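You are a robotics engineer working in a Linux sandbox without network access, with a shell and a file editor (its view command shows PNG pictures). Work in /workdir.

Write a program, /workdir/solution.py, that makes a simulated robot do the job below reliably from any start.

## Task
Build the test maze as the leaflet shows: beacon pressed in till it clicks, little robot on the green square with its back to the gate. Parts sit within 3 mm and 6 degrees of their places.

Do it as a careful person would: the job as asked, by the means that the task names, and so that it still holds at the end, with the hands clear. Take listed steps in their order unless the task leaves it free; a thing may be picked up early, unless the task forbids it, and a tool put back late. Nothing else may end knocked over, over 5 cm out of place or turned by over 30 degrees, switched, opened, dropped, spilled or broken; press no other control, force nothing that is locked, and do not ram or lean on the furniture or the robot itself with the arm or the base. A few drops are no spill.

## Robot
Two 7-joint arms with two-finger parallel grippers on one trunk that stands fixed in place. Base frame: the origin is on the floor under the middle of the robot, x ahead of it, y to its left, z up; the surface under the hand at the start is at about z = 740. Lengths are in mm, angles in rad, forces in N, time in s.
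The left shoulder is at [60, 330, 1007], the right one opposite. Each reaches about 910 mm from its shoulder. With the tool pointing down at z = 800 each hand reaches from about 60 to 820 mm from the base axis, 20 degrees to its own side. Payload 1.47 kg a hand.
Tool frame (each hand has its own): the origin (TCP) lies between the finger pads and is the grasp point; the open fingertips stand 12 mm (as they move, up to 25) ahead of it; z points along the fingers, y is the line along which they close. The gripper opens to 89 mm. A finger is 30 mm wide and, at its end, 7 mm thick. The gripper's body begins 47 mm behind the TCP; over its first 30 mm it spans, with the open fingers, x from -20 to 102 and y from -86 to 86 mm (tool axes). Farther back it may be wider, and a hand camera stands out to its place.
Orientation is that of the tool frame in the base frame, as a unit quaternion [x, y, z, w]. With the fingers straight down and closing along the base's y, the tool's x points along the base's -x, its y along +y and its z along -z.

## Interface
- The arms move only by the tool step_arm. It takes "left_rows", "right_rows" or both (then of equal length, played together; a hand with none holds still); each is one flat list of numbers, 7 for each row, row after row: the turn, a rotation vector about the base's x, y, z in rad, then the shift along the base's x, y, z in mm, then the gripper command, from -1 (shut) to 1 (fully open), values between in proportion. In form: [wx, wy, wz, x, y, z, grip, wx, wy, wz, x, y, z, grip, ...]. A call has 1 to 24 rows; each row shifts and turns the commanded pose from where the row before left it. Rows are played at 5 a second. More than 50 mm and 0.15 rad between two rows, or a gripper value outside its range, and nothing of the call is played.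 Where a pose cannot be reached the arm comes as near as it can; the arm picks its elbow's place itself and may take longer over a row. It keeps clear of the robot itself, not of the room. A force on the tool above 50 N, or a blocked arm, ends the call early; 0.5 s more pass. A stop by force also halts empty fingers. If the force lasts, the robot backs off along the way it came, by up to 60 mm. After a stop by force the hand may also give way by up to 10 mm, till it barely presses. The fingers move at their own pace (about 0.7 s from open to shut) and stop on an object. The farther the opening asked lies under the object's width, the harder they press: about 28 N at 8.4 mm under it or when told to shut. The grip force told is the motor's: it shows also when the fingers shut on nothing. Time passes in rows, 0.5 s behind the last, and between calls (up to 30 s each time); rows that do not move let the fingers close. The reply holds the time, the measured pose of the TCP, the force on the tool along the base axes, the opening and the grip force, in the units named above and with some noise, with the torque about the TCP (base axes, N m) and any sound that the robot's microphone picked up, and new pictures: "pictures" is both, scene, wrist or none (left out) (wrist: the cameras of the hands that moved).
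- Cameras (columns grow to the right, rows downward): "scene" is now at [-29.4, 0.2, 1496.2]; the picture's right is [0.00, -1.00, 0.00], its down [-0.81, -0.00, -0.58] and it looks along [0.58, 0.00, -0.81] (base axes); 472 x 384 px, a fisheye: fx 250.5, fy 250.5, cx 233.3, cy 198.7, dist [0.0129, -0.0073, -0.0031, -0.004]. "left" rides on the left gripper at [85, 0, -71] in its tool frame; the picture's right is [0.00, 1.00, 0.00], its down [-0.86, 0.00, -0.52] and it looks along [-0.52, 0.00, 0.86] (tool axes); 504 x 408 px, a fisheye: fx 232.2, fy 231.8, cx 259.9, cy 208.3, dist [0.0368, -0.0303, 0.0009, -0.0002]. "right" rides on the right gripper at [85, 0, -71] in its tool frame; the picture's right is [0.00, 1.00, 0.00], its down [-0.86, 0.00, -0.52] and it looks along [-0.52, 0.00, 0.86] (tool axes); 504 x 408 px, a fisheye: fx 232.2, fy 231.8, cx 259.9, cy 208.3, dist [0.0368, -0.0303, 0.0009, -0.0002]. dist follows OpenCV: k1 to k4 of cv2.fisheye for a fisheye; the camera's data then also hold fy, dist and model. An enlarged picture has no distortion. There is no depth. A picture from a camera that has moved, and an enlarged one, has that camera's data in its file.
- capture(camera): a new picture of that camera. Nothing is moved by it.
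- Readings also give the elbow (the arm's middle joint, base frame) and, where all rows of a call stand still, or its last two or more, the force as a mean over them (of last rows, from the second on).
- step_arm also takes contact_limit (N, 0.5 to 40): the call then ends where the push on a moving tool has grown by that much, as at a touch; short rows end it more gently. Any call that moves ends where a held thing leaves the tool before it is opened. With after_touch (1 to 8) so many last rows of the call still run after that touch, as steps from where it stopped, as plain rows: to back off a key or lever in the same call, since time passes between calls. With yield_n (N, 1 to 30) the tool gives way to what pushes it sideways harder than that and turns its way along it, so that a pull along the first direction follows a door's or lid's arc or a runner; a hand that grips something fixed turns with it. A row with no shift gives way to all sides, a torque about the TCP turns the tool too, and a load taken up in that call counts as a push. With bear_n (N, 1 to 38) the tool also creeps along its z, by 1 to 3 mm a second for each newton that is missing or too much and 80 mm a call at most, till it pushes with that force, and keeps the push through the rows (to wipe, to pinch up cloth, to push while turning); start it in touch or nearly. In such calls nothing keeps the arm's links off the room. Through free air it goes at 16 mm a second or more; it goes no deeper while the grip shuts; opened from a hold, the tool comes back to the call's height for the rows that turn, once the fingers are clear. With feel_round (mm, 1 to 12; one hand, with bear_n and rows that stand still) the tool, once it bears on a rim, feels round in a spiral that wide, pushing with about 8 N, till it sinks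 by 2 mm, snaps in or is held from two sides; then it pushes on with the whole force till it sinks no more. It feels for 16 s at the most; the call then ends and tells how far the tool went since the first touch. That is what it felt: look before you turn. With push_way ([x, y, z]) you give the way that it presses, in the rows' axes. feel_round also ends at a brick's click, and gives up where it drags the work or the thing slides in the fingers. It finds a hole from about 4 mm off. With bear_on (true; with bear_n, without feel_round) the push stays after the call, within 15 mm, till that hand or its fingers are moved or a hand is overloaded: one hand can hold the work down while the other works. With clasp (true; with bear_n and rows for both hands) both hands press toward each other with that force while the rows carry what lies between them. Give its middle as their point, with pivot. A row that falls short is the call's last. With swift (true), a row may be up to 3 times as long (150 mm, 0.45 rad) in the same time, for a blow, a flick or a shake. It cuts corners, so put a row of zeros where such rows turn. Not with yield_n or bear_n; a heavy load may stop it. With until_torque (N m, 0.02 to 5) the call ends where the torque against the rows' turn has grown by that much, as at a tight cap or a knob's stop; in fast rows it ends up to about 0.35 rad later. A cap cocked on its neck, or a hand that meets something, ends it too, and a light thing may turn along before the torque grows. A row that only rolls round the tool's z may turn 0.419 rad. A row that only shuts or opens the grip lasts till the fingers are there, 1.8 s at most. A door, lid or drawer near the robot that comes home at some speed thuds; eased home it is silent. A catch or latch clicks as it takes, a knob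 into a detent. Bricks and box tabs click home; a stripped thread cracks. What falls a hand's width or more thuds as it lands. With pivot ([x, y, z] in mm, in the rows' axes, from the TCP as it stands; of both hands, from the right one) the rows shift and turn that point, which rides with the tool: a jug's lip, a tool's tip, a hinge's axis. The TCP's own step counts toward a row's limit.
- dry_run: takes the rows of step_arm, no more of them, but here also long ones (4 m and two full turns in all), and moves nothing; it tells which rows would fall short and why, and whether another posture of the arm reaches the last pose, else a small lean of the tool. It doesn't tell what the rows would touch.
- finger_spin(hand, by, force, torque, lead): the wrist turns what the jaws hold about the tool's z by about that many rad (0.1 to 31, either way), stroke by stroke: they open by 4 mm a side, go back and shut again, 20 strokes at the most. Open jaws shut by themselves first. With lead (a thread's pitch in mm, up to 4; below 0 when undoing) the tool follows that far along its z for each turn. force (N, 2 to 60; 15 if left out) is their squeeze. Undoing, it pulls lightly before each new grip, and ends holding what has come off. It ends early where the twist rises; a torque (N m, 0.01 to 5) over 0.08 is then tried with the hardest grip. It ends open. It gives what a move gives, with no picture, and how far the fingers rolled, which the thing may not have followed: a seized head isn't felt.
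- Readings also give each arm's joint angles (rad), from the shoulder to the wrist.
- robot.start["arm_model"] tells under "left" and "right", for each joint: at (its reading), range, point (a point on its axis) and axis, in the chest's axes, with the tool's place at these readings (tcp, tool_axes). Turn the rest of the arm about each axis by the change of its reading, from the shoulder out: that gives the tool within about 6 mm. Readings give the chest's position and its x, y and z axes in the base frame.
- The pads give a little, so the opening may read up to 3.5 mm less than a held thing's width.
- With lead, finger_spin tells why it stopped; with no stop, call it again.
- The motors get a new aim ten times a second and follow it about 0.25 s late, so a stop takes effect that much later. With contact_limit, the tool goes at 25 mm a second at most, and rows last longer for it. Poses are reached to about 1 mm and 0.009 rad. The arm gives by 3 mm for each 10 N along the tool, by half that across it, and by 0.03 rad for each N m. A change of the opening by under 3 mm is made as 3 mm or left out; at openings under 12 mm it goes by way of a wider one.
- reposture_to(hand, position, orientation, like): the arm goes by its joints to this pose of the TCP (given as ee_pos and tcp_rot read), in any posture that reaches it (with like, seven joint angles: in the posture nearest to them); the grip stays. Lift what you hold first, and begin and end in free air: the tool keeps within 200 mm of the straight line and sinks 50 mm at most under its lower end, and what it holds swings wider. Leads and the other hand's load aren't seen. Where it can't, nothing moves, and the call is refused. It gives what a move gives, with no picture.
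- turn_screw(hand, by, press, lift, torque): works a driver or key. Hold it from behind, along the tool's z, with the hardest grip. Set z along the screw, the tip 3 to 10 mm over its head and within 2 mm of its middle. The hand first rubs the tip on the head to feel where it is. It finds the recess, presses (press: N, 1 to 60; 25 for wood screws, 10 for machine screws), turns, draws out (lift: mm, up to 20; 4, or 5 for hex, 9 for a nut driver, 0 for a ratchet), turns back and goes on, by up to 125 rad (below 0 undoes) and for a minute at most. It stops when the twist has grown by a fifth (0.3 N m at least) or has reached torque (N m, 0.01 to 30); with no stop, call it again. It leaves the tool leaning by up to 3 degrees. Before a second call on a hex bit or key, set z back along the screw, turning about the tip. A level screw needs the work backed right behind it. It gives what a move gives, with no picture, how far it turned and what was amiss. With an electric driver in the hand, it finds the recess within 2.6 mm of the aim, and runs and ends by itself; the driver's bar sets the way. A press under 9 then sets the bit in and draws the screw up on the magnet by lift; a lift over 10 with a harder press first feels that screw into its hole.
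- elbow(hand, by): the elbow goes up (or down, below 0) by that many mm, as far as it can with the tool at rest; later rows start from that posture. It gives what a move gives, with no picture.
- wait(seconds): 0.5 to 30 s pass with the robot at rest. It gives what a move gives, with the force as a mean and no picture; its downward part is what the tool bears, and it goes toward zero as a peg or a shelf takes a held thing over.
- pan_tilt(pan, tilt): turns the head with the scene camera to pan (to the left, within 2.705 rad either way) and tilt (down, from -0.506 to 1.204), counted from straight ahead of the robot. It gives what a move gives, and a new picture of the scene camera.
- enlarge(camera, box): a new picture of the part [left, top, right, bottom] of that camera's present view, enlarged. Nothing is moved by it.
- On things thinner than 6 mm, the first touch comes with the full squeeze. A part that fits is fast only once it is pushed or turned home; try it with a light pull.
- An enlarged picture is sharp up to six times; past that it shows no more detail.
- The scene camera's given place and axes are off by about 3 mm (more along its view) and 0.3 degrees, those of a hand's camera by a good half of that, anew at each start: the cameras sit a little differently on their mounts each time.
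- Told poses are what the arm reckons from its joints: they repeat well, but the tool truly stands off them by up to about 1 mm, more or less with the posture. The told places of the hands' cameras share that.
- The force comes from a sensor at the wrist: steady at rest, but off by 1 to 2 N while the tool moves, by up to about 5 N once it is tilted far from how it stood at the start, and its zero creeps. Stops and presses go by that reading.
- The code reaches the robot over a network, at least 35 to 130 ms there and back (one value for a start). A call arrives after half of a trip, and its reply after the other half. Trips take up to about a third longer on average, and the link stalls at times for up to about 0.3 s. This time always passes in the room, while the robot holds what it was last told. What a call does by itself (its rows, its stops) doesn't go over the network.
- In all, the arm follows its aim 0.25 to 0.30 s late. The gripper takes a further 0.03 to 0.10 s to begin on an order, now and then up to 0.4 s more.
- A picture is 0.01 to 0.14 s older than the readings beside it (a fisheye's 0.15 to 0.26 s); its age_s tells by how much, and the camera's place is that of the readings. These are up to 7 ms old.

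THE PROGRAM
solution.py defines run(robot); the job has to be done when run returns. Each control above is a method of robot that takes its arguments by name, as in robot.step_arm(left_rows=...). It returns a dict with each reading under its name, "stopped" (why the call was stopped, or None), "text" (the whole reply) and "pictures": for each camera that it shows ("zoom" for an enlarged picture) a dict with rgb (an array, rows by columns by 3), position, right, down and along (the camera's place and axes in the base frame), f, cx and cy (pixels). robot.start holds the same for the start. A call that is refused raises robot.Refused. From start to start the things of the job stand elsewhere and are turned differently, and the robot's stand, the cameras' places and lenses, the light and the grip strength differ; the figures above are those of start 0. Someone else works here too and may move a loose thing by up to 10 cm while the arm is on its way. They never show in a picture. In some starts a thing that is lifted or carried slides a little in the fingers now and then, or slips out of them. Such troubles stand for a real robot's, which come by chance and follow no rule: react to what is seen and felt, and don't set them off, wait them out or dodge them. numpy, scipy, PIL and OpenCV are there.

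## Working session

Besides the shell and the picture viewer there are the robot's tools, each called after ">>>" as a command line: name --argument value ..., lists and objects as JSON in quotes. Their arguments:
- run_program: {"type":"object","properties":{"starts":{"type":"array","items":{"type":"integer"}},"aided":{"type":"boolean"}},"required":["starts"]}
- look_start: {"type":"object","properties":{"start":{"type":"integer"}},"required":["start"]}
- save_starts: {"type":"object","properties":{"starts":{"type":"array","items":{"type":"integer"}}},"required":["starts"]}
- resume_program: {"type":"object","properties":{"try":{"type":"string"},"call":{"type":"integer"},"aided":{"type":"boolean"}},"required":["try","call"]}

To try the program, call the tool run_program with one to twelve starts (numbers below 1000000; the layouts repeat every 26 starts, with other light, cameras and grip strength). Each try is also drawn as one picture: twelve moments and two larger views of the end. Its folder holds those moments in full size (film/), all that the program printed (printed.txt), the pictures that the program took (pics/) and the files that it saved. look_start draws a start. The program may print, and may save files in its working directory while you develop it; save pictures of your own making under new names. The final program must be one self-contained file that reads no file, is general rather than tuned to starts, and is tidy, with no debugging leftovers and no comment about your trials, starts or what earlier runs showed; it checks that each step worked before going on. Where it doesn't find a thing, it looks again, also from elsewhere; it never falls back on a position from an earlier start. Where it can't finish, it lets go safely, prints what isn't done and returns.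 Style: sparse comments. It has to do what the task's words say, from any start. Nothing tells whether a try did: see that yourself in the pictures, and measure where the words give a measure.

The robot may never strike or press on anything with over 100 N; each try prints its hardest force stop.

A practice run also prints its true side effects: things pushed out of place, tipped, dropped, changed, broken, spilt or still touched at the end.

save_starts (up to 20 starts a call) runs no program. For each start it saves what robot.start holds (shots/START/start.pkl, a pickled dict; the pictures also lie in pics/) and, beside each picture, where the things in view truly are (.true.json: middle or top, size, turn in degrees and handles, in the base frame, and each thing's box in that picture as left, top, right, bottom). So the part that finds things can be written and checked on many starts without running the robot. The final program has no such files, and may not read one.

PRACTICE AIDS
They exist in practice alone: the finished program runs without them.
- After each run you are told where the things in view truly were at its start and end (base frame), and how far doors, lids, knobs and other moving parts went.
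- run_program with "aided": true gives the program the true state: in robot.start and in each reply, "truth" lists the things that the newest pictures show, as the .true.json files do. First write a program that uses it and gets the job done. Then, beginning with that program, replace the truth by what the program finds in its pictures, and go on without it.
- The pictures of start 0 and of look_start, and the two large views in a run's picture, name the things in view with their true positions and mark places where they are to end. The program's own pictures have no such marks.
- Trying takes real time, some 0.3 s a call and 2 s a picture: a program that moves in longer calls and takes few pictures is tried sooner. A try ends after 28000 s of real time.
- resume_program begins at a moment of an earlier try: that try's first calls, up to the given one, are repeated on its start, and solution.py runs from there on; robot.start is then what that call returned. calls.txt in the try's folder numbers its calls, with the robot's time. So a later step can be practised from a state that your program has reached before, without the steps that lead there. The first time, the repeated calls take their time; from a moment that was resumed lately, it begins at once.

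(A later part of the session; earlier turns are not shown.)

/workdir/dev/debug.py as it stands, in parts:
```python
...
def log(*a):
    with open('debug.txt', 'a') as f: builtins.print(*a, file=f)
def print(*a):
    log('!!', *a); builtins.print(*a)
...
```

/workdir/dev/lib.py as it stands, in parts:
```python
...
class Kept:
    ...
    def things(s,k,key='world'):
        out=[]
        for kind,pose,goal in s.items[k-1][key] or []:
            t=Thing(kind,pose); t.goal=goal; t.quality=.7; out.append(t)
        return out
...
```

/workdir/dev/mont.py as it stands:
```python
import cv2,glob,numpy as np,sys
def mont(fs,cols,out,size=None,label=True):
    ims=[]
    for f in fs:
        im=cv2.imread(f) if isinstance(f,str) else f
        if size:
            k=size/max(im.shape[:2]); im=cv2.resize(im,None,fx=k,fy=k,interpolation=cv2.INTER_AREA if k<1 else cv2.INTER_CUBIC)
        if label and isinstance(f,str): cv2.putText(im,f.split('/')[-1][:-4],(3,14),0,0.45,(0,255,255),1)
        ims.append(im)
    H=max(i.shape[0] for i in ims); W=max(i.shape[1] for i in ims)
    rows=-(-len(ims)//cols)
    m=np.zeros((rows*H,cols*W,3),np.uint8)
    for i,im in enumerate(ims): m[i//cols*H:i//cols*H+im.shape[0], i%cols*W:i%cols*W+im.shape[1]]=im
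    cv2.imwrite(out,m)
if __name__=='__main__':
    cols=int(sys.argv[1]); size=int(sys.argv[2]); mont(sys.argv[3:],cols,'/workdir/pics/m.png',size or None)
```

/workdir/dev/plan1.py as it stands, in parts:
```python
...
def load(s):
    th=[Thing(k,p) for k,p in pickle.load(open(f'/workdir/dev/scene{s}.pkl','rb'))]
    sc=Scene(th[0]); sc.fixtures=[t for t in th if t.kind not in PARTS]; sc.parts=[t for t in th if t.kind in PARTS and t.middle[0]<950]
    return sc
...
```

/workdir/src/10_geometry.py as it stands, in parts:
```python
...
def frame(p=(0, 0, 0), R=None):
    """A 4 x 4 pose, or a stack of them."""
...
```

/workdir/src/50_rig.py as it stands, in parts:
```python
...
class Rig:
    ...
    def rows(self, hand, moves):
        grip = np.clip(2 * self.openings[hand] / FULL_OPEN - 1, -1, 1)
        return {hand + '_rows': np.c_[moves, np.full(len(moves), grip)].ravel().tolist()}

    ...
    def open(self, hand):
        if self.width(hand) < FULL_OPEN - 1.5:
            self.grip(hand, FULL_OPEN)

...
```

View /workdir/pics/m.png

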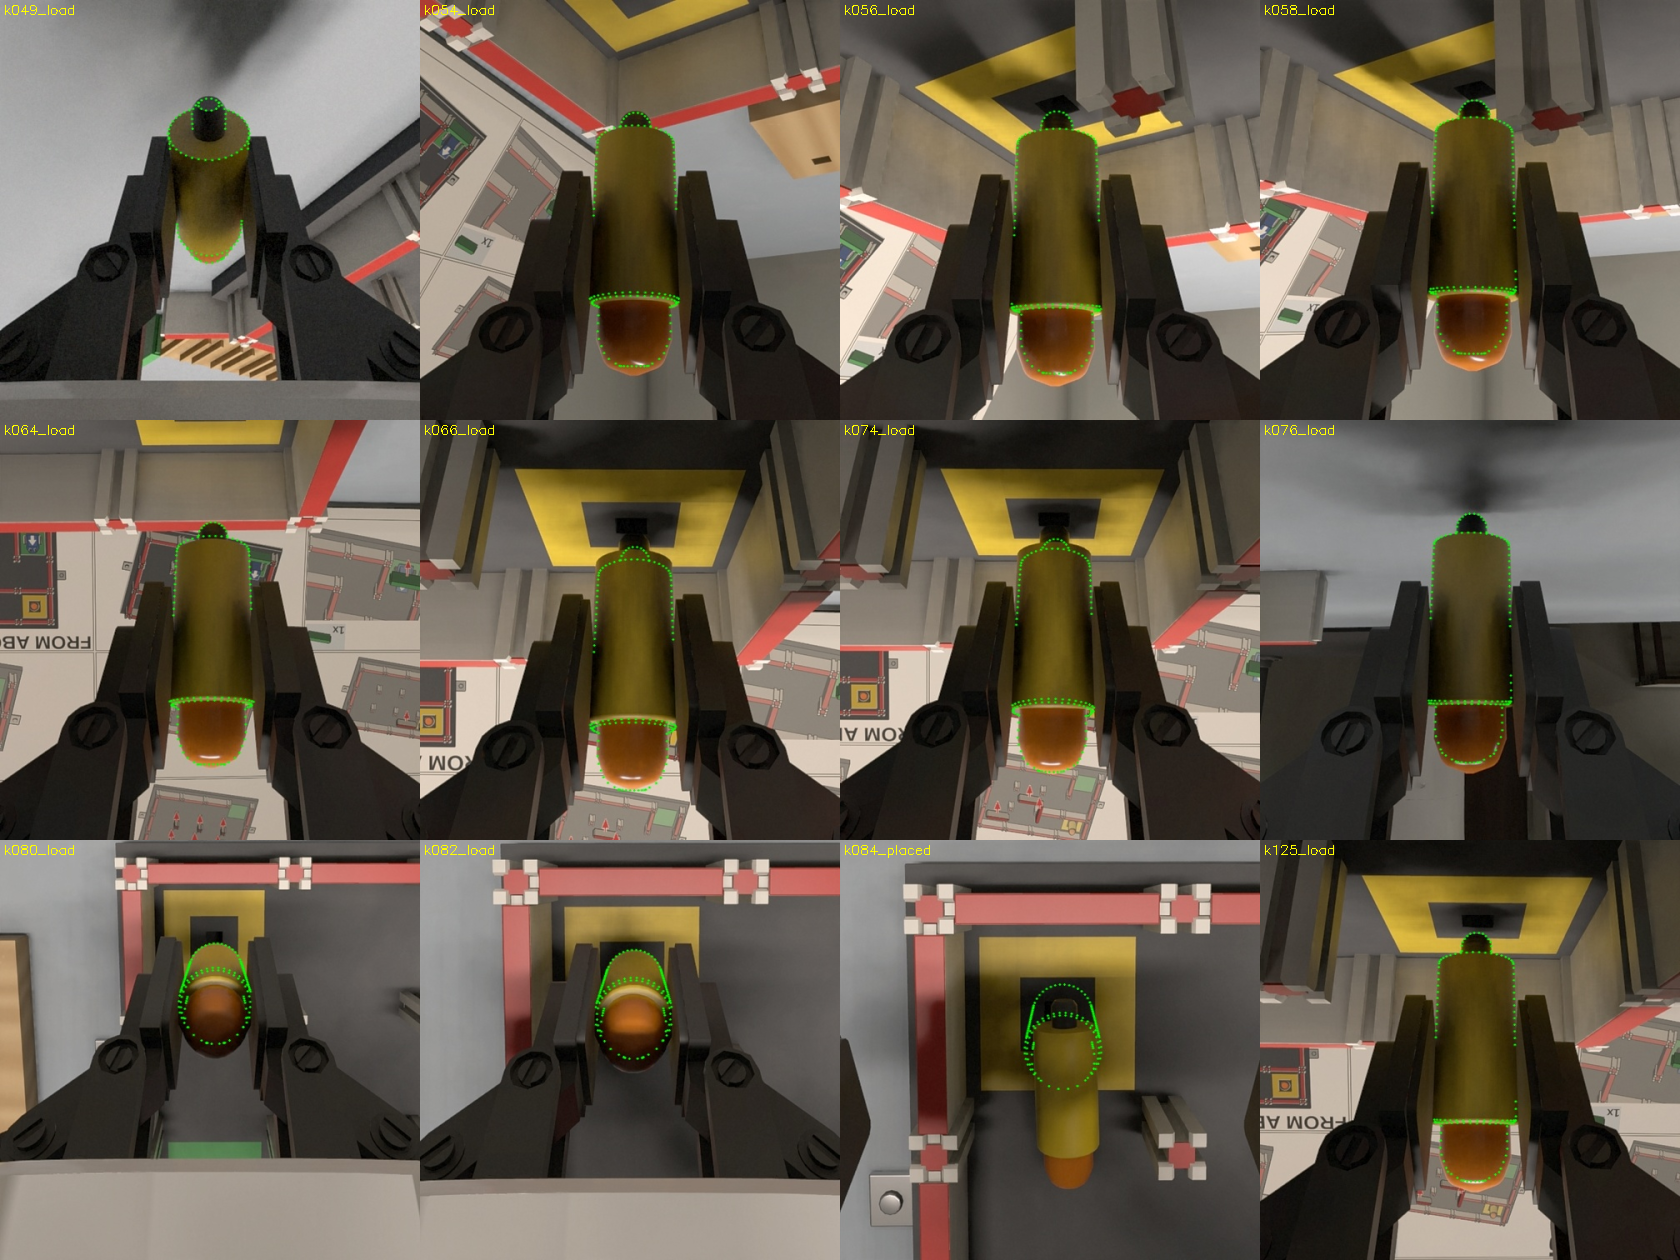

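```bash
cd /workdir && ls runs/019_start0 | grep -v '^k' ; ls runs/019_start0/pics | head -5; python3 -c "
import json;d=json.load(open('shots/0/pics/000_scene.true.json'));print(json.dumps(d)[:1500])"; sed -n 618,677p runs/019_start0/debug.txt | cut -c1-140
```

```text
calls.txt
debug.txt
film
film.png
log.pkl
pics
printed.txt
solution.py
000_left.json
000_left.png
000_right.json
000_right.png
000_scene.json
{"time_s": 0.0, "things": [{"name": "maze post", "centre": [413.0, 236.0, 763.0], "size": [16.0, 16.0, 46.0], "yaw": 91.0, "tilt": 0, "foot_top_z": [740.0, 786.0], "box": [160, 210, 167, 220]}, {"name": "maze post", "centre": [562.0, 420.0, 763.0], "size": [16.0, 16.0, 46.0], "yaw": -31.0, "tilt": 0, "foot_top_z": [740.0, 786.0], "box": [121, 177, 129, 188]}, {"name": "maze post", "centre": [638.0, 397.0, 763.0], "size": [16.0, 16.0, 46.0], "yaw": -11.0, "tilt": 0, "foot_top_z": [740.0, 786.0], "box": [131, 163, 139, 173]}, {"name": "maze post", "centre": [707.0, 224.0, 763.0], "size": [16.0, 16.0, 46.0], "yaw": 160.0, "tilt": 0, "foot_top_z": [740.0, 786.0]}, {"name": "maze post", "centre": [746.0, 238.0, 763.0], "size": [16.0, 16.0, 46.0], "yaw": -23.0, "tilt": 0, "foot_top_z": [740.0, 786.0]}, {"name": "maze post", "centre": [439.0, 303.0, 763.0], "size": [16.0, 16.0, 46.0], "yaw": 137.0, "tilt": 0, "foot_top_z": [740.0, 786.0], "box": [142, 204, 152, 214]}, {"name": "maze wall", "centre": [389.0, -220.0, 758.0], "size": [74.0, 10.0, 36.0], "yaw": 60.0, "tilt": 0, "foot_top_z": [740.0, 776.0], "box": [284, 215, 307, 231]}, {"name": "maze wall", "centre": [698.0, -238.0, 763.0], "size": [74.0, 10.0, 36.0], "yaw": -59.0, "tilt": 10, "foot_top_z": [739.0, 787.0], "box": [282, 154, 297, 164]}, {"name": "maze wall", "centre": [874.0, -180.0, 758.0], "size": [74.0, 10.0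, 36.0], "yaw": 118.0, "tilt": 0, "foot_top_z": [740.0, 776.0], "box": [264, 124, 279, 136]}, {"name": "maze wa
MOVE wall at [350, 151, 757] [('right', 10, 0.4)] 1145.3
   [k163 inspect c684]
  seen [-0.54 -0.44 -0.17] [-0.01 -0.01 -0.16] 0.85
  descend False [ 0.5  -0.21  0.05]
   [k164 inspect c687]
  seen [-0.35 -0.41  0.02] [-0.01 -0.02 -0.13] 0.91
  descend False [-0.28 -0.23  0.05]
  grip 10.1 [-0.1  0.2  0.8]
  carried None 1.663648733410549 [ 0.16  0.01 -0.21 -0.    0.15  0.01 -0.08]
  load 1.5 [ 0.79 -0.05 -0.59] [0.12 0.05 0.05] 0.88 0.38
   [k165 load c696]
  board [ 0.32  0.33 -0.16] [ 0.08  0.11 -0.06] 0.86
   [k166 aim c696]
 aim [ -0.17  -0.51 -47.11] [-0.05  0.15 -0.01]
  descend False [-0.67 -0.59  0.57]
  load 1.5 [-0.16  0.   -1.1 ] [-0.   -0.81  0.05] 0.87 0.47
   [k167 load c700]
  board [0.2  0.07 0.26] [ 0.01 -0.1  -0.02] 0.85
   [k168 aim c700]
 aim [-0.07  0.06 -0.86] [ 0.01 -0.91  0.03]
 seat 0 [ 0.09 -0.15 37.04] [-0.4  0.1  0.5] True False
  load 1.5 [ 0.05 -0.04  0.  ] [-0.04  0.05 -0.  ] 0.89 0.45
   [k169 load c705]
  board [ 0.26 -0.07 -0.09] [-0.02 -0.08 -0.01] 0.83
   [k170 aim c705]
 aim [ 0.2  -0.12 -0.09] [ 0.02 -0.03 -0.01]
 seat 1 [ 2.4  -0.23 37.22] [-0.7  0.   0.9] True False
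  load 1.5 [-0.02  0.01 -0.2 ] [-0.04 -0.45  0.01] 0.89 0.48
   [k171 load c710]
  board [-0.24  0.   -0.04] [0.05 0.09 0.01] 0.84
   [k172 aim c710]
 aim [-0.4  -0.05 -0.26] [ 0.09 -0.36  0.02]
 seat 2 [ 4.1   0.82 35.69] [-0.9 -0.2  1.4] True False
  load 1.5 [ 0.34  0.   -0.27] [0.03 1.44 0.03] 0.85 0.46
   [k173 load c716]
  board [-0.24 -0.1   0.14] [-0.01  0.03 -0.06] 0.87
   [k174 aim c716]
 aim [-3.83 -0.89 -0.09] [-0.55  2.21  0.01]
  descend False [-1.07 -1.51  0.68]
  load 1.5 [-0.13  0.03  0.08] [ 0.02 -0.09 -0.06] 0.89 0.46
   [k175 load c720]
  board [ 0.09 -0.13 -0.15] [-0.12  0.05  0.06] 0.87
   [k176 aim c720]
 aim [ 0.19 -0.02 -0.06] [-0.13 -0.04  0.  ]
 seat 3 [ 2.74  1.11 18.04] [-2.7 -0.3  1.9] True False
!! The wall does not go in.
  carried None 2.717368430045414 [-0.11  0.03  0.14 -0.   -0.09  0.01  0.06]
  load 1.5 [ 4.21 -0.11 11.54] [-0.04 -4.27  0.19] 0.29 0.20
  load 4 [ 1.99  0.05 18.09] [ 0.01 -2.91 -0.1 ] 0.15 0.26
  load 8 [18.9   0.41 27.36] [ 0.03 20.15 -0.7 ] 0.17 0.55
   [k177 load c729]
  descend False [ 2.64 -0.71 -1.83]
  load 1.5 [-0.88  0.48  2.89] [-0.12  0.82 -0.78] 0.15 0.56
  load 4 [-4.17  0.61  7.03] [-0.05 -0.35 -0.67] 0.15 0.58
  load 8 [-3.96  0.6   6.89] [-0.05 -0.21 -0.67] 0.15 0.58
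   [k178 load c732]
  descend False [ 2.78 -0.93 -1.72]
  release 5.0 19.9
   [k179 inspect c738]
MOVE wall at [374, 157, 757] [('right', 10, 0.4)] 1231.9
```

```bash
cd /workdir && sed -n 746,854p runs/019_start0/debug.txt | cut -c1-140
```

```text
MOVE robot at [530, 499, 764] [('left', 30, 0.2)] 1368.6
   [k199 inspect c821]
MOVE robot at [536, 495, 772] [('left', 24, 0.7)] 1378.2
   [k200 inspect c824]
MOVE robot at [530, 498, 765] [('left', 30, 0.2)] 1385.5
   [k201 inspect c827]
  seen [-0.2  -0.05 -0.01] [-0.    0.    1.99] 0.59
  descend False [-0.02 -0.05 -0.67]
   [k202 inspect c830]
  seen [-1.35 -1.54  0.75] [-0.01 -0.04  2.99] 0.31
  descend False [-0.12  0.24 -1.03]
  grip 30.0 [-0.2  0.2 -0.9]
  carried None 1.056668890174291 [-0.16  0.01  0.17 -0.   -0.05 -0.    0.04]
  load 1.5 [ 1.71 -0.08  0.92] [-0.18  0.71  0.  ] 0.63 0.58
  load 4 [-0.85 -0.31  2.02] [ 0.34 -0.33  0.55] 0.52 0.59
  load 8 [-1.5   0.02  2.38] [ 0.06 -0.45  0.06] 0.49 0.59
   [k203 load c840]
  board [1.26 0.08 0.14] [ 0.13 -0.05 -0.11] 0.84
   [k204 aim c840]
 aim [  1.12   1.4  -81.57] [ 0.84 -0.23 -0.11]
  descend False [-0.18  0.99 -0.66]
  load 1.5 [-1.06 -0.02 -0.26] [-0.09 -2.82  0.17] 0.53 0.54
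  load 4 [-0.27 -0.12  0.38] [0.27 0.17 0.33] 0.66 0.54
  load 8 [-1.39 -0.32  1.57] [ 0.65 -1.14  0.51] 0.43 0.53
   [k205 load c844]
  board [0.24 0.07 0.29] [-0.06  0.11  0.07] 0.86
   [k206 aim c844]
 aim [ 0.22 -0.43  0.75] [0.12 0.37 0.4 ]
 seat 0 [ 0.3  -0.18 -0.71] [-0.7  0.1 -1.4] True False
  release 5.0 39.9
  board [ 0.18  0.15 -0.15] [ 0.01 -0.03  0.09] 0.80
 placed [-0.06  0.08 -0.59] [0.58 0.22 0.59] 0.62
   [k207 placed c851]
MOVE gate at [462, -306, 783] [('right', 10, 6.7)] 1432.4
   [k208 inspect c856]
MOVE gate at [467, -305, 770] [('left', 10, 5.7)] 1442.0
   [k209 inspect c862]
MOVE gate at [462, -304, 782] [('left', 10, 5.8)] 1453.7
   [k210 inspect c865]
  seen [-1.27  0.22  2.33] [-5.88  1.42 -2.51] 0.68
  descend False [0.45 0.23 0.73]
   [k211 inspect c868]
  seen [-2.78  0.98  2.93] [-7.89  0.92 -4.15] 0.59
  descend False [-0.49 -0.34  0.61]
  grip 0.0 [-0.6  0.4 -0.5]
!! The grasp of the gate at [461, -301, 783] failed.
MOVE gate at [461, -301, 783] [('left', 10, 7.4)] 1471.9
   [k212 inspect c877]
MOVE gate at [457, -304, 752] [('right', 74, 8.1), ('left', 10, 5.1)] 1480.8
   [k213 inspect c883]
MOVE gate at [457, -304, 752] [('right', 74, 9.0), ('right', 10, 5.2)] 1495.8
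   [k214 inspect c887]
MOVE gate at [458, -303, 747] [('right', 74, 3.2), ('right', 74, 7.4), ('left', 10, 5.1)] 1505.7
   [k215 inspect c890]
MOVE gate at [462, -304, 751] [('right', 74, 8.2), ('left', 10, 5.0)] 1513.7
   [k216 inspect c894]
MOVE gate at [461, -303, 750] [('right', 74, 4.8), ('right', 10, 5.3)] 1523.2
   [k217 inspect c899]
MOVE gate at [458, -304, 751] [('right', 74, 9.3), ('left', 10, 5.1)] 1534.6
   [k218 inspect c903]
MOVE gate at [458, -304, 748] [('right', 74, 4.0), ('left', 10, 5.5)] 1543.9
   [k219 inspect c907]
MOVE gate at [458, -304, 751] [('right', 74, 9.3), ('left', 10, 5.0)] 1554.3
   [k220 inspect c911]
MOVE gate at [458, -304, 748] [('right', 74, 3.9), ('right', 10, 5.2)] 1563.8
   [k221 inspect c915]
  seen [-1.4  -0.48  1.83] [ 0.08  3.89 -0.4 ] 0.92
  descend False [-0.03 -0.12  0.25]
   [k222 inspect c918]
  seen [-0.59 -0.32  0.71] [ 0.08  0.59 -0.24] 0.93
  descend False [-0.15 -0.46  0.18]
  grip 73.9 [1.  0.4 1.2]
  carried None 2.1173100026952785 [-0.69  0.05  0.75 -0.01 -0.16  0.06  0.16]
  load 1.5 [-0.9   0.5   0.72] [ 0.24 -1.71  0.23] 0.64 0.77
  load 4 [-2.41 -0.94  3.49] [0.18 5.28 0.18] 0.53 0.83
  load 8 [-2.07 -0.76  3.27] [0.2  6.94 0.18] 0.51 0.83
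   [k223 load c927]
  descend False [-1.38  0.28  0.33]
  load 1.5 [-0.54 -0.59  0.51] [-0.12  0.91 -0.24] 0.76 0.71
   [k224 load c930]
  descend True [-0.98  0.61  5.29]
  release 5.0 84.0
   [k225 inspect c937]
MOVE gate at [398, -425, 757] [('right', 10, 5.2)] 1614.5
   [k226 inspect c940]
  seen [0.3  0.72 0.05] [ 0.01 -0.04  0.18] 0.82
  descend False [ 0.01 -0.4  -0.64]
   [k227 inspect c943]
  seen [0.5  0.64 0.05] [-0.02 -0.01  0.15] 0.85
  descend False [-0.8   0.05 -0.24]
  grip 10.1 [-0.5 -0.4  1.5]
  carried None 2.1890227497044425 [-0.03 -0.    0.03  0.01 -0.02 -0.01  0.02]
  load 1.5 [0.14 0.06 0.31] [ 0.07 -0.38 -0.07] 0.78 0.31
   [k228 load c952]
  board [-0.81  0.23  0.63] [-0.06 -0.11  0.08] 0.82
   [k229 aim c952]
 aim [ -1.33  -0.39 -41.35] [ 0.32 -0.16 -0.01]
  descend False [-1.32  0.19 -0.37]
  load 1.5 [ 0.3  -0.05 -0.32] [-0.04  0.29  0.07] 0.80 0.35
   [k230 load c956]
  board [ 0.22  0.11 -0.13] [ 0.06  0.04 -0.01] 0.82
   [k231 aim c956]
 aim [ 0.36  0.1  -0.26] [-0.22  0.06  0.07]
 seat 0 [-0.38 -0.11 -0.31] [ 0.8 -0.6  2.5] True False
  release 1.3 12.8
  board [0.27 0.08 0.14] [-0.08 -0.02  0.1 ] 0.84
 placed [-0.17 -1.06 -0.82] [-0.76 -0.45 -0.06] 0.99
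   [k232 placed c963]
!! real 1285 cpu 218 calls 966 clock 1663
```

```bash
cd /workdir && d=runs/019_start0; python3 dev/mont.py 4 420 $d/k167* $d/k168* $d/k171* $d/k175* $d/k177* $d/k199* $d/k200* $d/k202* $d/k208* $d/k211* $d/k213* $d/k221*; ls $d/*.pkl runs/019_start1/*.pkl runs/019_start3/*.pkl
```

```text
runs/019_start0/kept.pkl
runs/019_start0/log.pkl
runs/019_start1/kept.pkl
runs/019_start1/log.pkl
runs/019_start3/kept.pkl
runs/019_start3/log.pkl
```

View /workdir/pics/m.png

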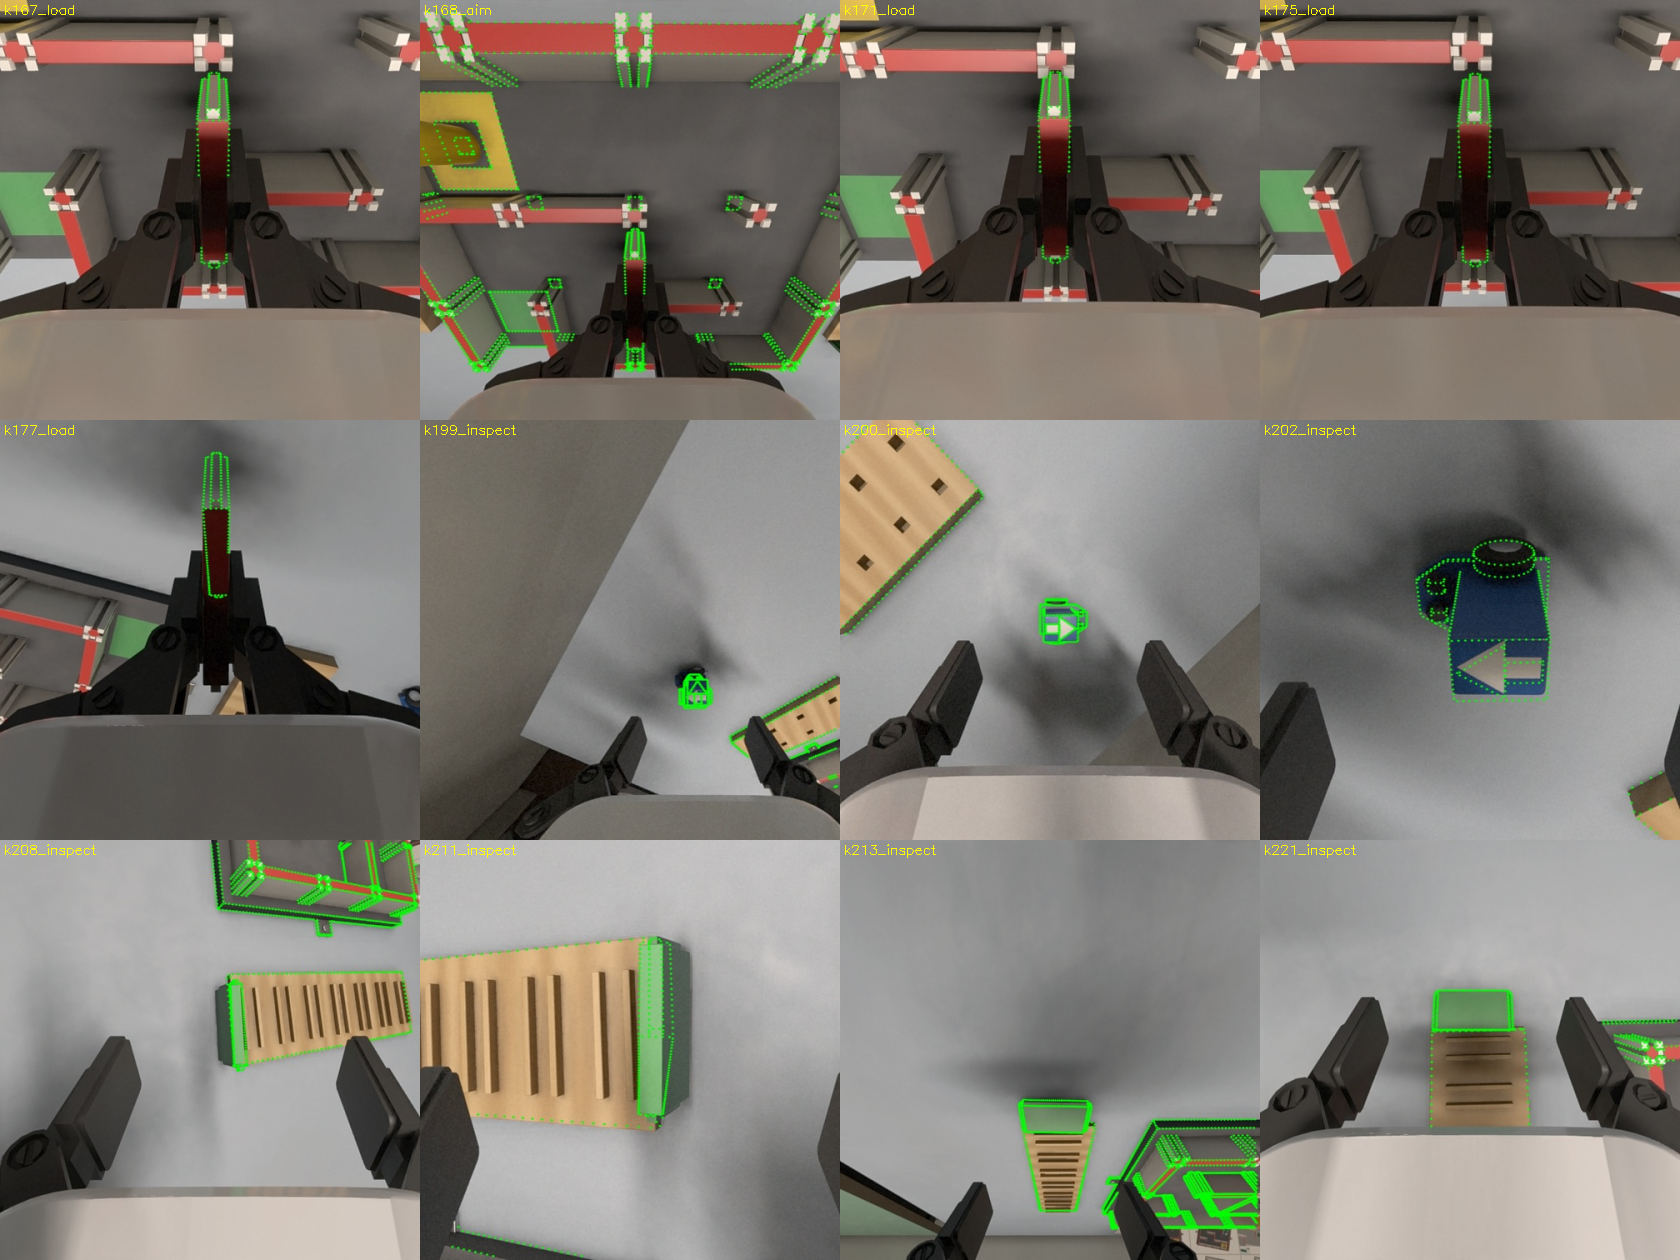

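```bash
cd /workdir && cat > dev/x1.py <<'E'
exec(open('/workdir/dev/lib.py').read())
L=pickle.load(open('runs/019_start0/log.pkl','rb'))
def tool(r,h): return frame(r[h+'_ee_pos'],Rotation.from_quat(r[h+'_tcp_rot']).as_matrix())
prev=None
for i in range(690,735):
    n,kw,r=L[i]
    if n=='step_arm':
        h='right'; rows=np.array(kw[h+'_rows']).reshape(-1,7)
        t=tool(r,h)
        print(i,len(rows),rows[:,3:6].sum(0),np.degrees(rows[:,:3].sum(0)),{k:v for k,v in kw.items() if 'rows' not in k},'->',t[:3,3],None if prev is None else (t-prev)[:3,3],r[h+'_wrist_force'],r['stopped'])
        prev=t
E
python3 dev/x1.py | cut -c1-420
```

```text
690 3 [0. 0. 0.] [0. 0. 0.] {} -> [351.6 149.8 773. ] None [-0.1, 0.2, 0.8] None
691 18 [ -0.01  -0.15 101.46] [0. 0. 0.] {} -> [351.5 150.1 875. ] [ -0.1   0.3 102. ] [0.0, 0.1, 0.5] None
693 24 [ 200.35 -114.14    0.12] [   0.      0.18 -135.33] {} -> [552.   35.  875.3] [ 200.5 -115.1    0.3] [-0.3, 0.0, 0.3] None
694 9 [ 60.92 -34.84  -0.1 ] [ -0.05   0.05 -41.19] {} -> [612.3   0.7 875.6] [ 60.3 -34.3   0.3] [-0.4, -0.2, 0.3] None
697 2 [-0.17 -0.45  0.  ] [-0.05  0.15 -0.01] {} -> [612.4  -0.5 875.7] [ 0.1 -1.2  0.1] [-0.5, -0.3, 0.4] None
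698 11 [  0.    -0.05 -47.11] [-0.  0. -0.] {'contact_limit': 8.0} -> [612.3  -0.2 827.9] [ -0.1   0.3 -47.8] [-0.5, 0.0, 0.3] None
701 2 [-0.07  0.06 -0.86] [ 0.01 -0.91  0.03] {} -> [612.4  -0.2 827.2] [ 0.1  0.  -0.7] [-0.5, -0.2, 0.6] None
702 23 [  0.   0. -45.] [0. 0. 0.] {'contact_limit': 9.0} -> [613.    0.3 823.5] [ 0.6  0.5 -3.7] [-0.4, 0.1, 0.5] stopped in row 7 (right hand): the force on the tool changed by as much as was asked; the commanded pose now lies on the row's line, as far along as the tool got
703 2 [0.   0.   2.96] [0. 0. 0.] {} -> [612.3   0.1 826.7] [-0.7 -0.2  3.2] [-0.7, -0.1, 0.2] None
706 2 [ 0.2  -0.12 -0.09] [ 0.02 -0.03 -0.01] {} -> [612.3   0.1 826.6] [ 0.   0.  -0.1] [-0.8, -0.1, 0.2] None
707 23 [  0.   0. -46.] [0. 0. 0.] {'contact_limit': 12.0} -> [615.5   0.1 823.6] [ 3.2  0.  -3. ] [-0.7, 0.0, 0.9] stopped in row 9 (right hand): the force on the tool changed by as much as was asked; the commanded pose now lies on the row's line, as far along as the tool got
708 2 [0.   0.   2.78] [0. 0. 0.] {} -> [615.5   0.1 826.6] [0. 0. 3.] [-0.6, 0.3, 0.6] None
711 2 [-0.4  -0.05 -0.26] [ 0.09 -0.36  0.02] {} -> [615.3  -0.  826.4] [-0.2 -0.1 -0.2] [-0.7, -0.2, 0.4] None
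712 1 [ 0.42 -0.17  0.  ] [0. 0. 0.] {} -> [615.3  -0.  826.4] [0. 0. 0.] [-0.7, -0.1, 0.4] None
713 24 [  0.   0. -47.] [0. 0. 0.] {'contact_limit': 14.999999999999998} -> [616.8   1.1 821.8] [ 1.5  1.1 -4.6] [-0.9, -0.2, 1.4] stopped in row 9 (right hand): the force on the tool changed by as much as was asked; the commanded pose now lies on the row's line, as far along as the tool got
714 3 [0.   0.   4.31] [0. 0. 0.] {} -> [615.7  -0.5 826.4] [-1.1 -1.6  4.6] [-0.4, -0.4, 0.5] None
717 2 [-3.83 -0.89  0.  ] [-0.55  2.21  0.01] {} -> [611.9  -1.2 826.9] [-3.8 -0.7  0.5] [-0.7, 0.0, 0.4] None
718 2 [-0.    0.   -0.09] [-0.  0.  0.] {'contact_limit': 8.0} -> [611.9  -1.3 826.7] [ 0.  -0.1 -0.2] [-0.7, 0.1, 0.5] None
721 2 [ 0.19 -0.02 -0.06] [-0.13 -0.04  0.  ] {} -> [611.9  -1.2 825.6] [ 0.   0.1 -1.1] [-0.7, -0.1, 0.6] None
722 1 [0.67 0.61 0.  ] [0. 0. 0.] {} -> [612.9  -0.2 825.7] [1.  1.  0.1] [-0.5, -0.1, 0.3] None
723 24 [  0.   0. -48.] [0. 0. 0.] {'contact_limit': 18.0} -> [615.9   1.3 804. ] [  3.    1.5 -21.7] [-2.7, -0.3, 1.9] stopped in row 20 (right hand): the force on the tool changed by as much as was asked; the commanded pose now lies on the row's line, as far along as the tool got
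724 7 [ 0.    0.   21.96] [0. 0. 0.] {} -> [616.8   0.6 824.5] [ 0.9 -0.7 20.5] [-0.3, -0.1, 0.2] None
725 6 [-0.   0.1 48.1] [0. 0. 0.] {} -> [616.    0.9 872.7] [-0.8  0.3 48.2] [-0.1, -0.4, 0.3] None
727 24 [-182.52  104.77   -0.24] [  0.63   7.55 138.89] {} -> [434.3 105.4 873. ] [-181.7  104.5    0.3] [-0.1, 0.1, 0.5] None
728 12 [-78.92  45.    -1.61] [ 3.15  1.75 60.41] {} -> [354.6 150.6 871.1] [-79.7  45.2  -1.9] [0.2, -0.1, 0.3] None
730 7 [ 0.05 -0.67  0.  ] [  6.75 -18.99  -0.73] {} -> [354.9 149.5 871.5] [ 0.3 -1.1  0.4] [-0.9, -0.6, 0.6] None
731 15 [ -0.07   0.2  -65.29] [ 0. -0. -0.] {'contact_limit': 8.0} -> [355.  149.5 805.1] [  0.1   0.  -66.4] [-0.9, -0.2, 0.4] None
733 2 [-4.94 -2.5   0.  ] [ 0.01  0.37 -0.66] {} -> [349.9 147.2 805.4] [-5.1 -2.3  0.3] [-1.0, -0.6, 0.9] None
734 6 [-0.01  0.02 -4.31] [ 0.  0. -0.] {'contact_limit': 3} -> [350.2 146.8 800.9] [ 0.3 -0.4 -4.5] [-1.1, -0.6, 1.0] None
```

```bash
cd /workdir && grep -E '^MOVE|^!!|seat|placed \[|press|>>|survey' runs/019_start1/debug.txt | cut -c1-700; echo; grep -n -E '^MOVE|^!!|seat|placed \[|press|>>' runs/019_start3/debug.txt | cut -c1-170
```

```text
   [k001 survey c42]
survey [616.53  -0.64 754.17] [('gate at [535, -373, 744]', 90, 0.78), ('robot at [401, 367, 765]', 0, 0.62), ('beacon at [558, 202, 751]', 90, 0.61), ('wall at [751, -223, 760]', 9, 0.87), ('wall at [553, -224, 757]', 0, 0.83), ('wall at [896, -264, 757]', 0, 0.86), ('wall at [722, -432, 757]', 0, 0.8), ('wall at [418, 62, 757]', 0, 0.67), ('wall at [369, -253, 757]', 0, 0.76), ('post at [600, 421, 762]', 0, 0.72), ('post at [674, 217, 762]', 0, 0.66), ('post at [748, 246, 762]', 0, 0.69), ('post at [447, 314, 762]', 0, 0.65), ('post at [555, 427, 762]', 0, 0.66), ('post at [641, 451, 762]', 0, 0.7)]
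MOVE post at [641, 451, 762] [('left', 16, 0.2)] 31.4
 seat 0 [-0.28 -0.12 -0.05] [-0.3  0.2  0.5] True False
 placed [ 0.56 -0.14  0.8 ] [-0.16  0.15 -0.04] 0.95
MOVE post at [556, 427, 762] [('left', 16, 0.2)] 94.8
 seat 0 [ 0.21 -0.28 -0.19] [-3.3  1.8 10.1] False False
 placed [0.32 0.02 0.79] [-0.05  0.31 -0.24] 0.95
MOVE post at [601, 421, 763] [('left', 16, 0.2)] 134.7
 seat 0 [ 0.29 -0.2   0.36] [-0.2  0.4  0.6] True False
 placed [ 0.41 -0.39  1.25] [-0.01  0.33 -0.08] 0.93
MOVE post at [447, 314, 762] [('left', 16, 0.4)] 173.1
 seat 0 [ 0.42 -0.3   0.33] [-2.5  1.2  7.9] False False
 placed [0.37 0.27 0.76] [-0.13  0.05 -0.19] 0.94
MOVE post at [748, 246, 762] [('left', 16, 0.3)] 212.3
 seat 0 [ 0.05 -0.49  1.  ] [-5.3  3.9  9.4] False False
 placed [-0.   -0.43  1.43] [ 0.01 -0.01 -0.08] 0.99
MOVE post at [675, 217, 762] [('left', 16, 0.5)] 253.2
 seat 0 [0.48 0.08 0.26] [-3.5  1.9  7.6] False False
 placed [0.46 0.11 1.34] [-0.04  0.19 -0.02] 0.90
MOVE beacon at [558, 203, 751] [('left', 72, 6.9), ('left', 24, 2.7)] 292.1
MOVE beacon at [677, 451, 751] [('left', 24, 3.1)] 332.9
      >> heard: snap
 seat 0 [ 2.64  0.01 -1.33] [-3.3  3.2 14.3] False False
 placed [ 0.98 -0.02 -0.8 ] [-0.04  0.29 -0.7 ] 0.75
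 press [ 2.07 -0.4   0.21] False
MOVE wall at [418, 62, 757] [('left', 10, 1.5)] 396.6
 seat 0 [ 0.98 -0.41 36.07] [-0.1  0.5  0.7] True False
 seat 1 [ 0.53 -0.4   0.2 ] [-3.3  1.6  9.2] False False
 placed [ 0.26 -1.23  1.43] [-0.53  0.55  0.1 ] 0.98
MOVE wall at [751, -223, 760] [('right', 10, 0.5)] 443.3
 seat 0 [0.5  0.31 0.06] [-0.7 -0.2  0.7] True False
 placed [0.8  0.28 0.9 ] [-0.23 -0.95 -0.07] 0.94
MOVE wall at [553, -224, 757] [('right', 10, 0.5)] 493.1
 seat 0 [ 0.42  0.73 36.23] [-0.5 -0.1  0.4] True False
 seat 1 [0.84 0.37 0.43] [-2.3 -0.9  7.6] False False
 placed [0.3  0.82 1.68] [0.17 0.78 0.14] 0.96
MOVE wall at [369, -253, 757] [('left', 10, 0.4)] 541.2
 seat 0 [ 1.32 -0.6   0.6 ] [0.  0.3 0.5] True False
 placed [ 0.87 -0.12  0.9 ] [ 0.08 -0.51  0.16] 0.93
MOVE wall at [722, -432, 757] [('right', 10, 0.4)] 593.4
 seat 0 [-0.07  0.04 36.19] [-0.5  0.   0.7] True False
 seat 1 [ 0.41 -0.74 35.5 ] [-0.7 -0.3  0. ] True False
 seat 2 [0.4  0.71 0.2 ] [-5.4 -1.4 12.3] False False
 placed [0.21 0.83 0.97] [ 0.13  0.62 -0.06] 0.99
!! No way was found to bring a wall.
!! No way was found to bring a wall.
!! No way was found to bring a wall.
!! No way was found to bring a wall.
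!! No way was found to bring a wall.
!! No way was found to bring a wall.
!! No way was found to bring a wall.
!! No way was found to bring a wall.
!! No way was found to bring a wall.
!! real 509 cpu 67 calls 420 clock 662

8:MOVE post at [546, 498, 762] [('left', 16, 0.2)] 26.9
28: seat 0 [ 0.43 -0.24  0.19] [-0.6  0.1  0.8] True False
31: placed [ 0.48 -0.39  0.75] [-0.16  0.16  0.05] 0.96
33:MOVE post at [692, 444, 762] [('left', 16, 0.2)] 86.0
53: seat 0 [ 0.55 -0.36  0.28] [-2.4  0.2  8.2] False False
56: placed [ 0.16 -0.29  0.84] [-0.03  0.22 -0.08] 0.88
58:MOVE post at [738, 438, 763] [('left', 16, 0.3)] 123.9
78: seat 0 [0.03 0.31 0.6 ] [-0.4 -1.   0.8] True False
81: placed [ 0.28 -0.    0.92] [-0.01  0.15 -0.16] 0.86
83:MOVE post at [470, 329, 762] [('left', 16, 0.4)] 161.9
103: seat 0 [ 0.48 -0.16  8.05] [-0.8  0.8 -0.1] True False
109: seat 1 [ 0.55 -0.6   8.93] [-1.1  1.   0.8] True False
115: seat 2 [ 0.46 -0.26  0.87] [-9.4  4.4 15.7] False False
118: placed [ 0.31 -0.37  1.02] [-0.05  0.17  0.18] 0.92
120:MOVE post at [623, 265, 762] [('left', 16, 0.4)] 215.8
140: seat 0 [0.34 0.01 0.39] [-4.5  2.8  9.2] False False
143: placed [ 0.33 -0.1   0.73] [-0.12  0.06 -0.14] 0.85
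145:MOVE post at [584, 247, 763] [('left', 16, 0.6)] 254.9
165: seat 0 [ 0.35 -0.52  0.36] [-3.1  2.6  8.8] False False
168: placed [-0.08 -0.44  0.94] [-0.08  0.19  0.27] 0.95
170:MOVE beacon at [501, 109, 751] [('right', 72, 7.2), ('left', 24, 3.2)] 294.6
182:!! The beacon met something.
189:!! The beacon met something.
196:!! The beacon met something.
201:!! The beacon met something.
206:!! The beacon met something.
211:!! The beacon met something.
216:!! The beacon met something.
222:!! The hand fell short.
223:!! There is no place for the beacon.
224:!! real 347 cpu 43 calls 283 clock 409
```

```bash
cd /workdir && sed -n 170,190p runs/019_start3/debug.txt | cut -c1-170; d=runs/019_start3; python3 dev/mont.py 3 520 $(ls $d/k0[45]*.jpg | tail -12 | head -6)
```

```text
MOVE beacon at [501, 109, 751] [('right', 72, 7.2), ('left', 24, 3.2)] 294.6
   [k048 inspect c216]
  seen [-1.32 -0.23  0.08] [0.22 0.72 0.  ] 0.66
  descend False [ 0.37 -0.53 -0.07]
   [k049 inspect c219]
  seen [-1.21  0.2  -0.11] [-0.11 -0.33 -0.14] 0.72
  descend False [-0.46 -0.16 -0.04]
  grip 71.9 [ 0.  -0.3  0.4]
  carried None 1.3580915270599536 [-0.01  0.    0.    0.    0.    0.   -0.  ]
  load 1.5 [-1.05  0.26  0.3 ] [-0.38 -6.01  0.12] 0.80 0.63
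   [k050 load c227]
  descend True [-0.46 -1.58  6.34]
!! The beacon met something.
  carried None 2.246162633450326 [ 0.01  0.   -0.01 -0.   -0.01  0.    0.  ]
  load 1.5 [-0.52  0.03 -0.49] [-0.37 -2.1   0.42] 0.74 0.73
  load 4 [-0.65  0.05 -0.39] [-0.48 34.19  0.22] 0.74 0.74
  load 8 [-0.86  0.21 -0.15] [ -0.35 -64.2    0.87] 0.71 0.71
   [k051 load c234]
  descend True [-0.08 -1.8   7.18]
!! The beacon met something.
  carried None 1.5004886470408199 [-0.01 -0.    0.01 -0.   -0.01  0.    0.01]
```

View /workdir/pics/m.png

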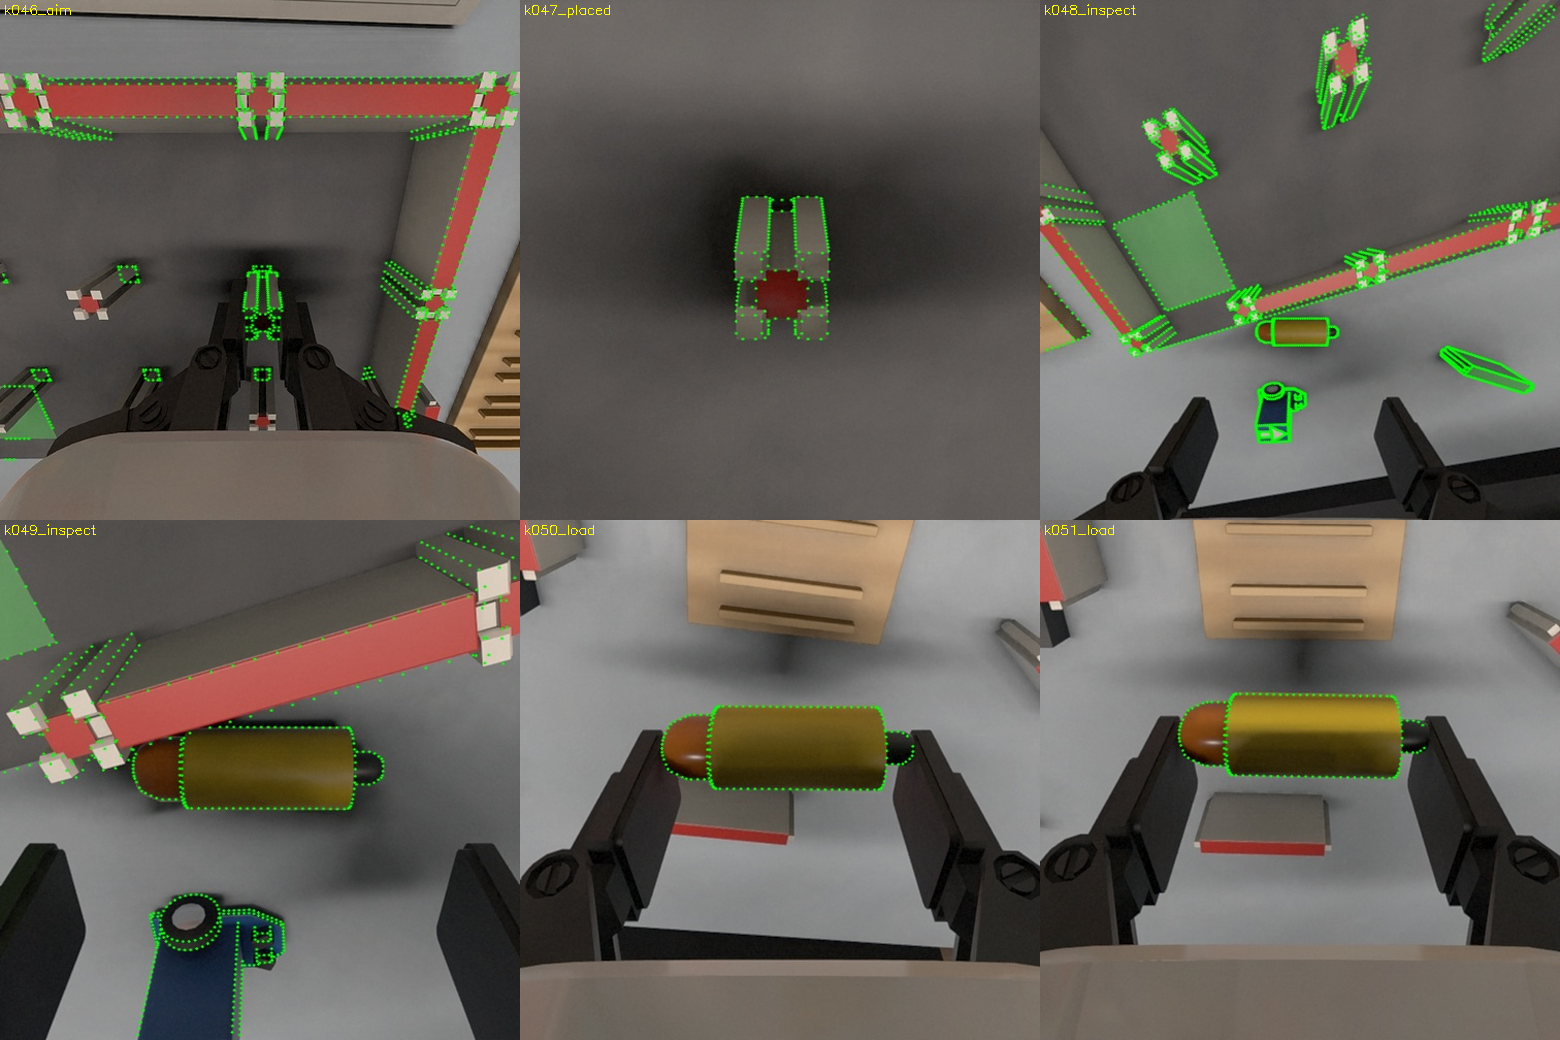

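```bash
cd /workdir && cat > dev/x1.py <<'E'
exec(open('/workdir/dev/lib.py').read())
L=pickle.load(open('runs/019_start3/log.pkl','rb'))
def tool(r,h): return frame(r[h+'_ee_pos'],Rotation.from_quat(r[h+'_tcp_rot']).as_matrix())
prev=None
for i in range(220,240):
    n,kw,r=L[i]
    if n=='step_arm':
        h='right'; rows=np.array(kw[h+'_rows']).reshape(-1,7)
        t=tool(r,h)
        print(i,len(rows),rows[:,3:6].sum(0),np.degrees(rows[:,:3].sum(0)),{k:v for k,v in kw.items() if 'rows' not in k},'->',t[:3,3],t[:3,2],r[h+'_wrist_force'],str(r['stopped'])[:60])
        prev=t
K=Kept('019_start3')
for t in K.things(50): print(t)
print(K.things(50,'extra')[0])
E
python3 dev/x1.py | cut -c1-320
```

```text
220 3 [0. 0. 0.] [0. 0. 0.] {} -> [488.5 111.7 799.7] [-0.01  0.   -1.  ] [0.2, 0.3, -0.2] None
221 2 [-0.07  0.53  0.  ] [-0.33 -1.06 -0.14] {} -> [488.2 112.8 799.7] [ 0. -0. -1.] [-0.1, -0.3, 0.0] None
222 10 [ -0.    -0.   -35.43] [-0. -0.  0.] {'contact_limit': 5} -> [487.6 112.5 764.2] [ 0. -0. -1.] [0.1, -0.3, 0.1] None
223 3 [0. 0. 0.] [0. 0. 0.] {} -> [487.7 112.6 764.6] [ 0. -0. -1.] [0.0, -0.3, 0.4] None
224 14 [ 0.07  0.24 72.92] [0. 0. 0.] {} -> [488.2 112.7 837.3] [ 0. -0. -1.] [-0.2, -0.1, 0.1] None
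226 21 [  24.68 -364.5     0.29] [ 0.1   0.84 24.5 ] {} -> [ 512.4 -252.7  837.2] [-0.01  0.   -1.  ] [-0.2, -0.1, -0.3] None
228 3 [-0.4  -0.35  0.  ] [ 1.17 -5.91  0.12] {} -> [ 511.6 -253.5  837.7] [ 0.09  0.02 -1.  ] [0.1, 0.1, 0.2] None
229 15 [ -0.06   0.44 -67.3 ] [ 0. -0. -0.] {'contact_limit': 8.0} -> [ 511.6 -253.4  777. ] [ 0.09  0.02 -1.  ] [-0.5, -0.3, 0.9] stopped in row 14 (right hand): the force on the tool change
230 3 [-0.01  0.04 -6.85] [-0. -0.  0.] {'contact_limit': 8.0} -> [ 511.9 -253.1  776.5] [ 0.1   0.01 -1.  ] [-0.1, -0.2, 0.1] stopped in row 3 (right hand): the force on the tool changed
231 7 [ 0.01 -0.09 60.27] [0. 0. 0.] {} -> [ 512.5 -252.8  836.7] [ 0.1   0.01 -1.  ] [-0.2, -0.2, -0.3] None
233 6 [-0.1   1.17 -0.12] [ 0.   -0.02 -6.84] {} -> [ 512.4 -252.3  835.8] [ 0.1  0.  -1. ] [0.0, -0.6, -0.2] None
235 10 [ 9.81 -0.48  0.  ] [-0.03 34.19  0.49] {} -> [ 521.8 -253.2  836.6] [-0.48  0.01 -0.88] [-0.1, 0.8, -0.5] None
236 14 [ -0.02   0.96 -62.05] [-0.  0.  0.] {'contact_limit': 8.0} -> [ 522.1 -251.8  782.1] [-0.48  0.   -0.88] [-0.3, 0.6, 0.3] stopped in row 13 (right hand): the force on the tool change
237 3 [-0.    0.12 -7.51] [0. 0. 0.] {'contact_limit': 8.0} -> [ 522.  -251.8  781.8] [-0.48  0.   -0.88] [-0.5, 0.2, 0.2] stopped in row 3 (right hand): the force on the tool changed
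238 6 [ 0.01 -0.72 59.39] [0. 0. 0.] {} -> [ 522.  -252.4  841. ] [-0.48  0.01 -0.88] [-0.1, 0.6, -0.4] None
board at [666, 50, 766]
leaflet at [976, 79, 839]
post holder at [651, 351, 747]
robot at [421, 149, 765]
gate at [414, -53, 757]
wall at [584, -153, 757]
wall at [818, -211, 763]
wall at [519, -379, 758]
wall at [894, -223, 757]
wall at [416, -231, 757]
wall at [638, -313, 762]
post at [624, 134, 768]
post at [708, 134, 768]
post at [624, 50, 768]
post at [708, 50, 768]
post at [624, -34, 768]
post at [708, -34, 768]
beacon at [524, -251, 823]
```

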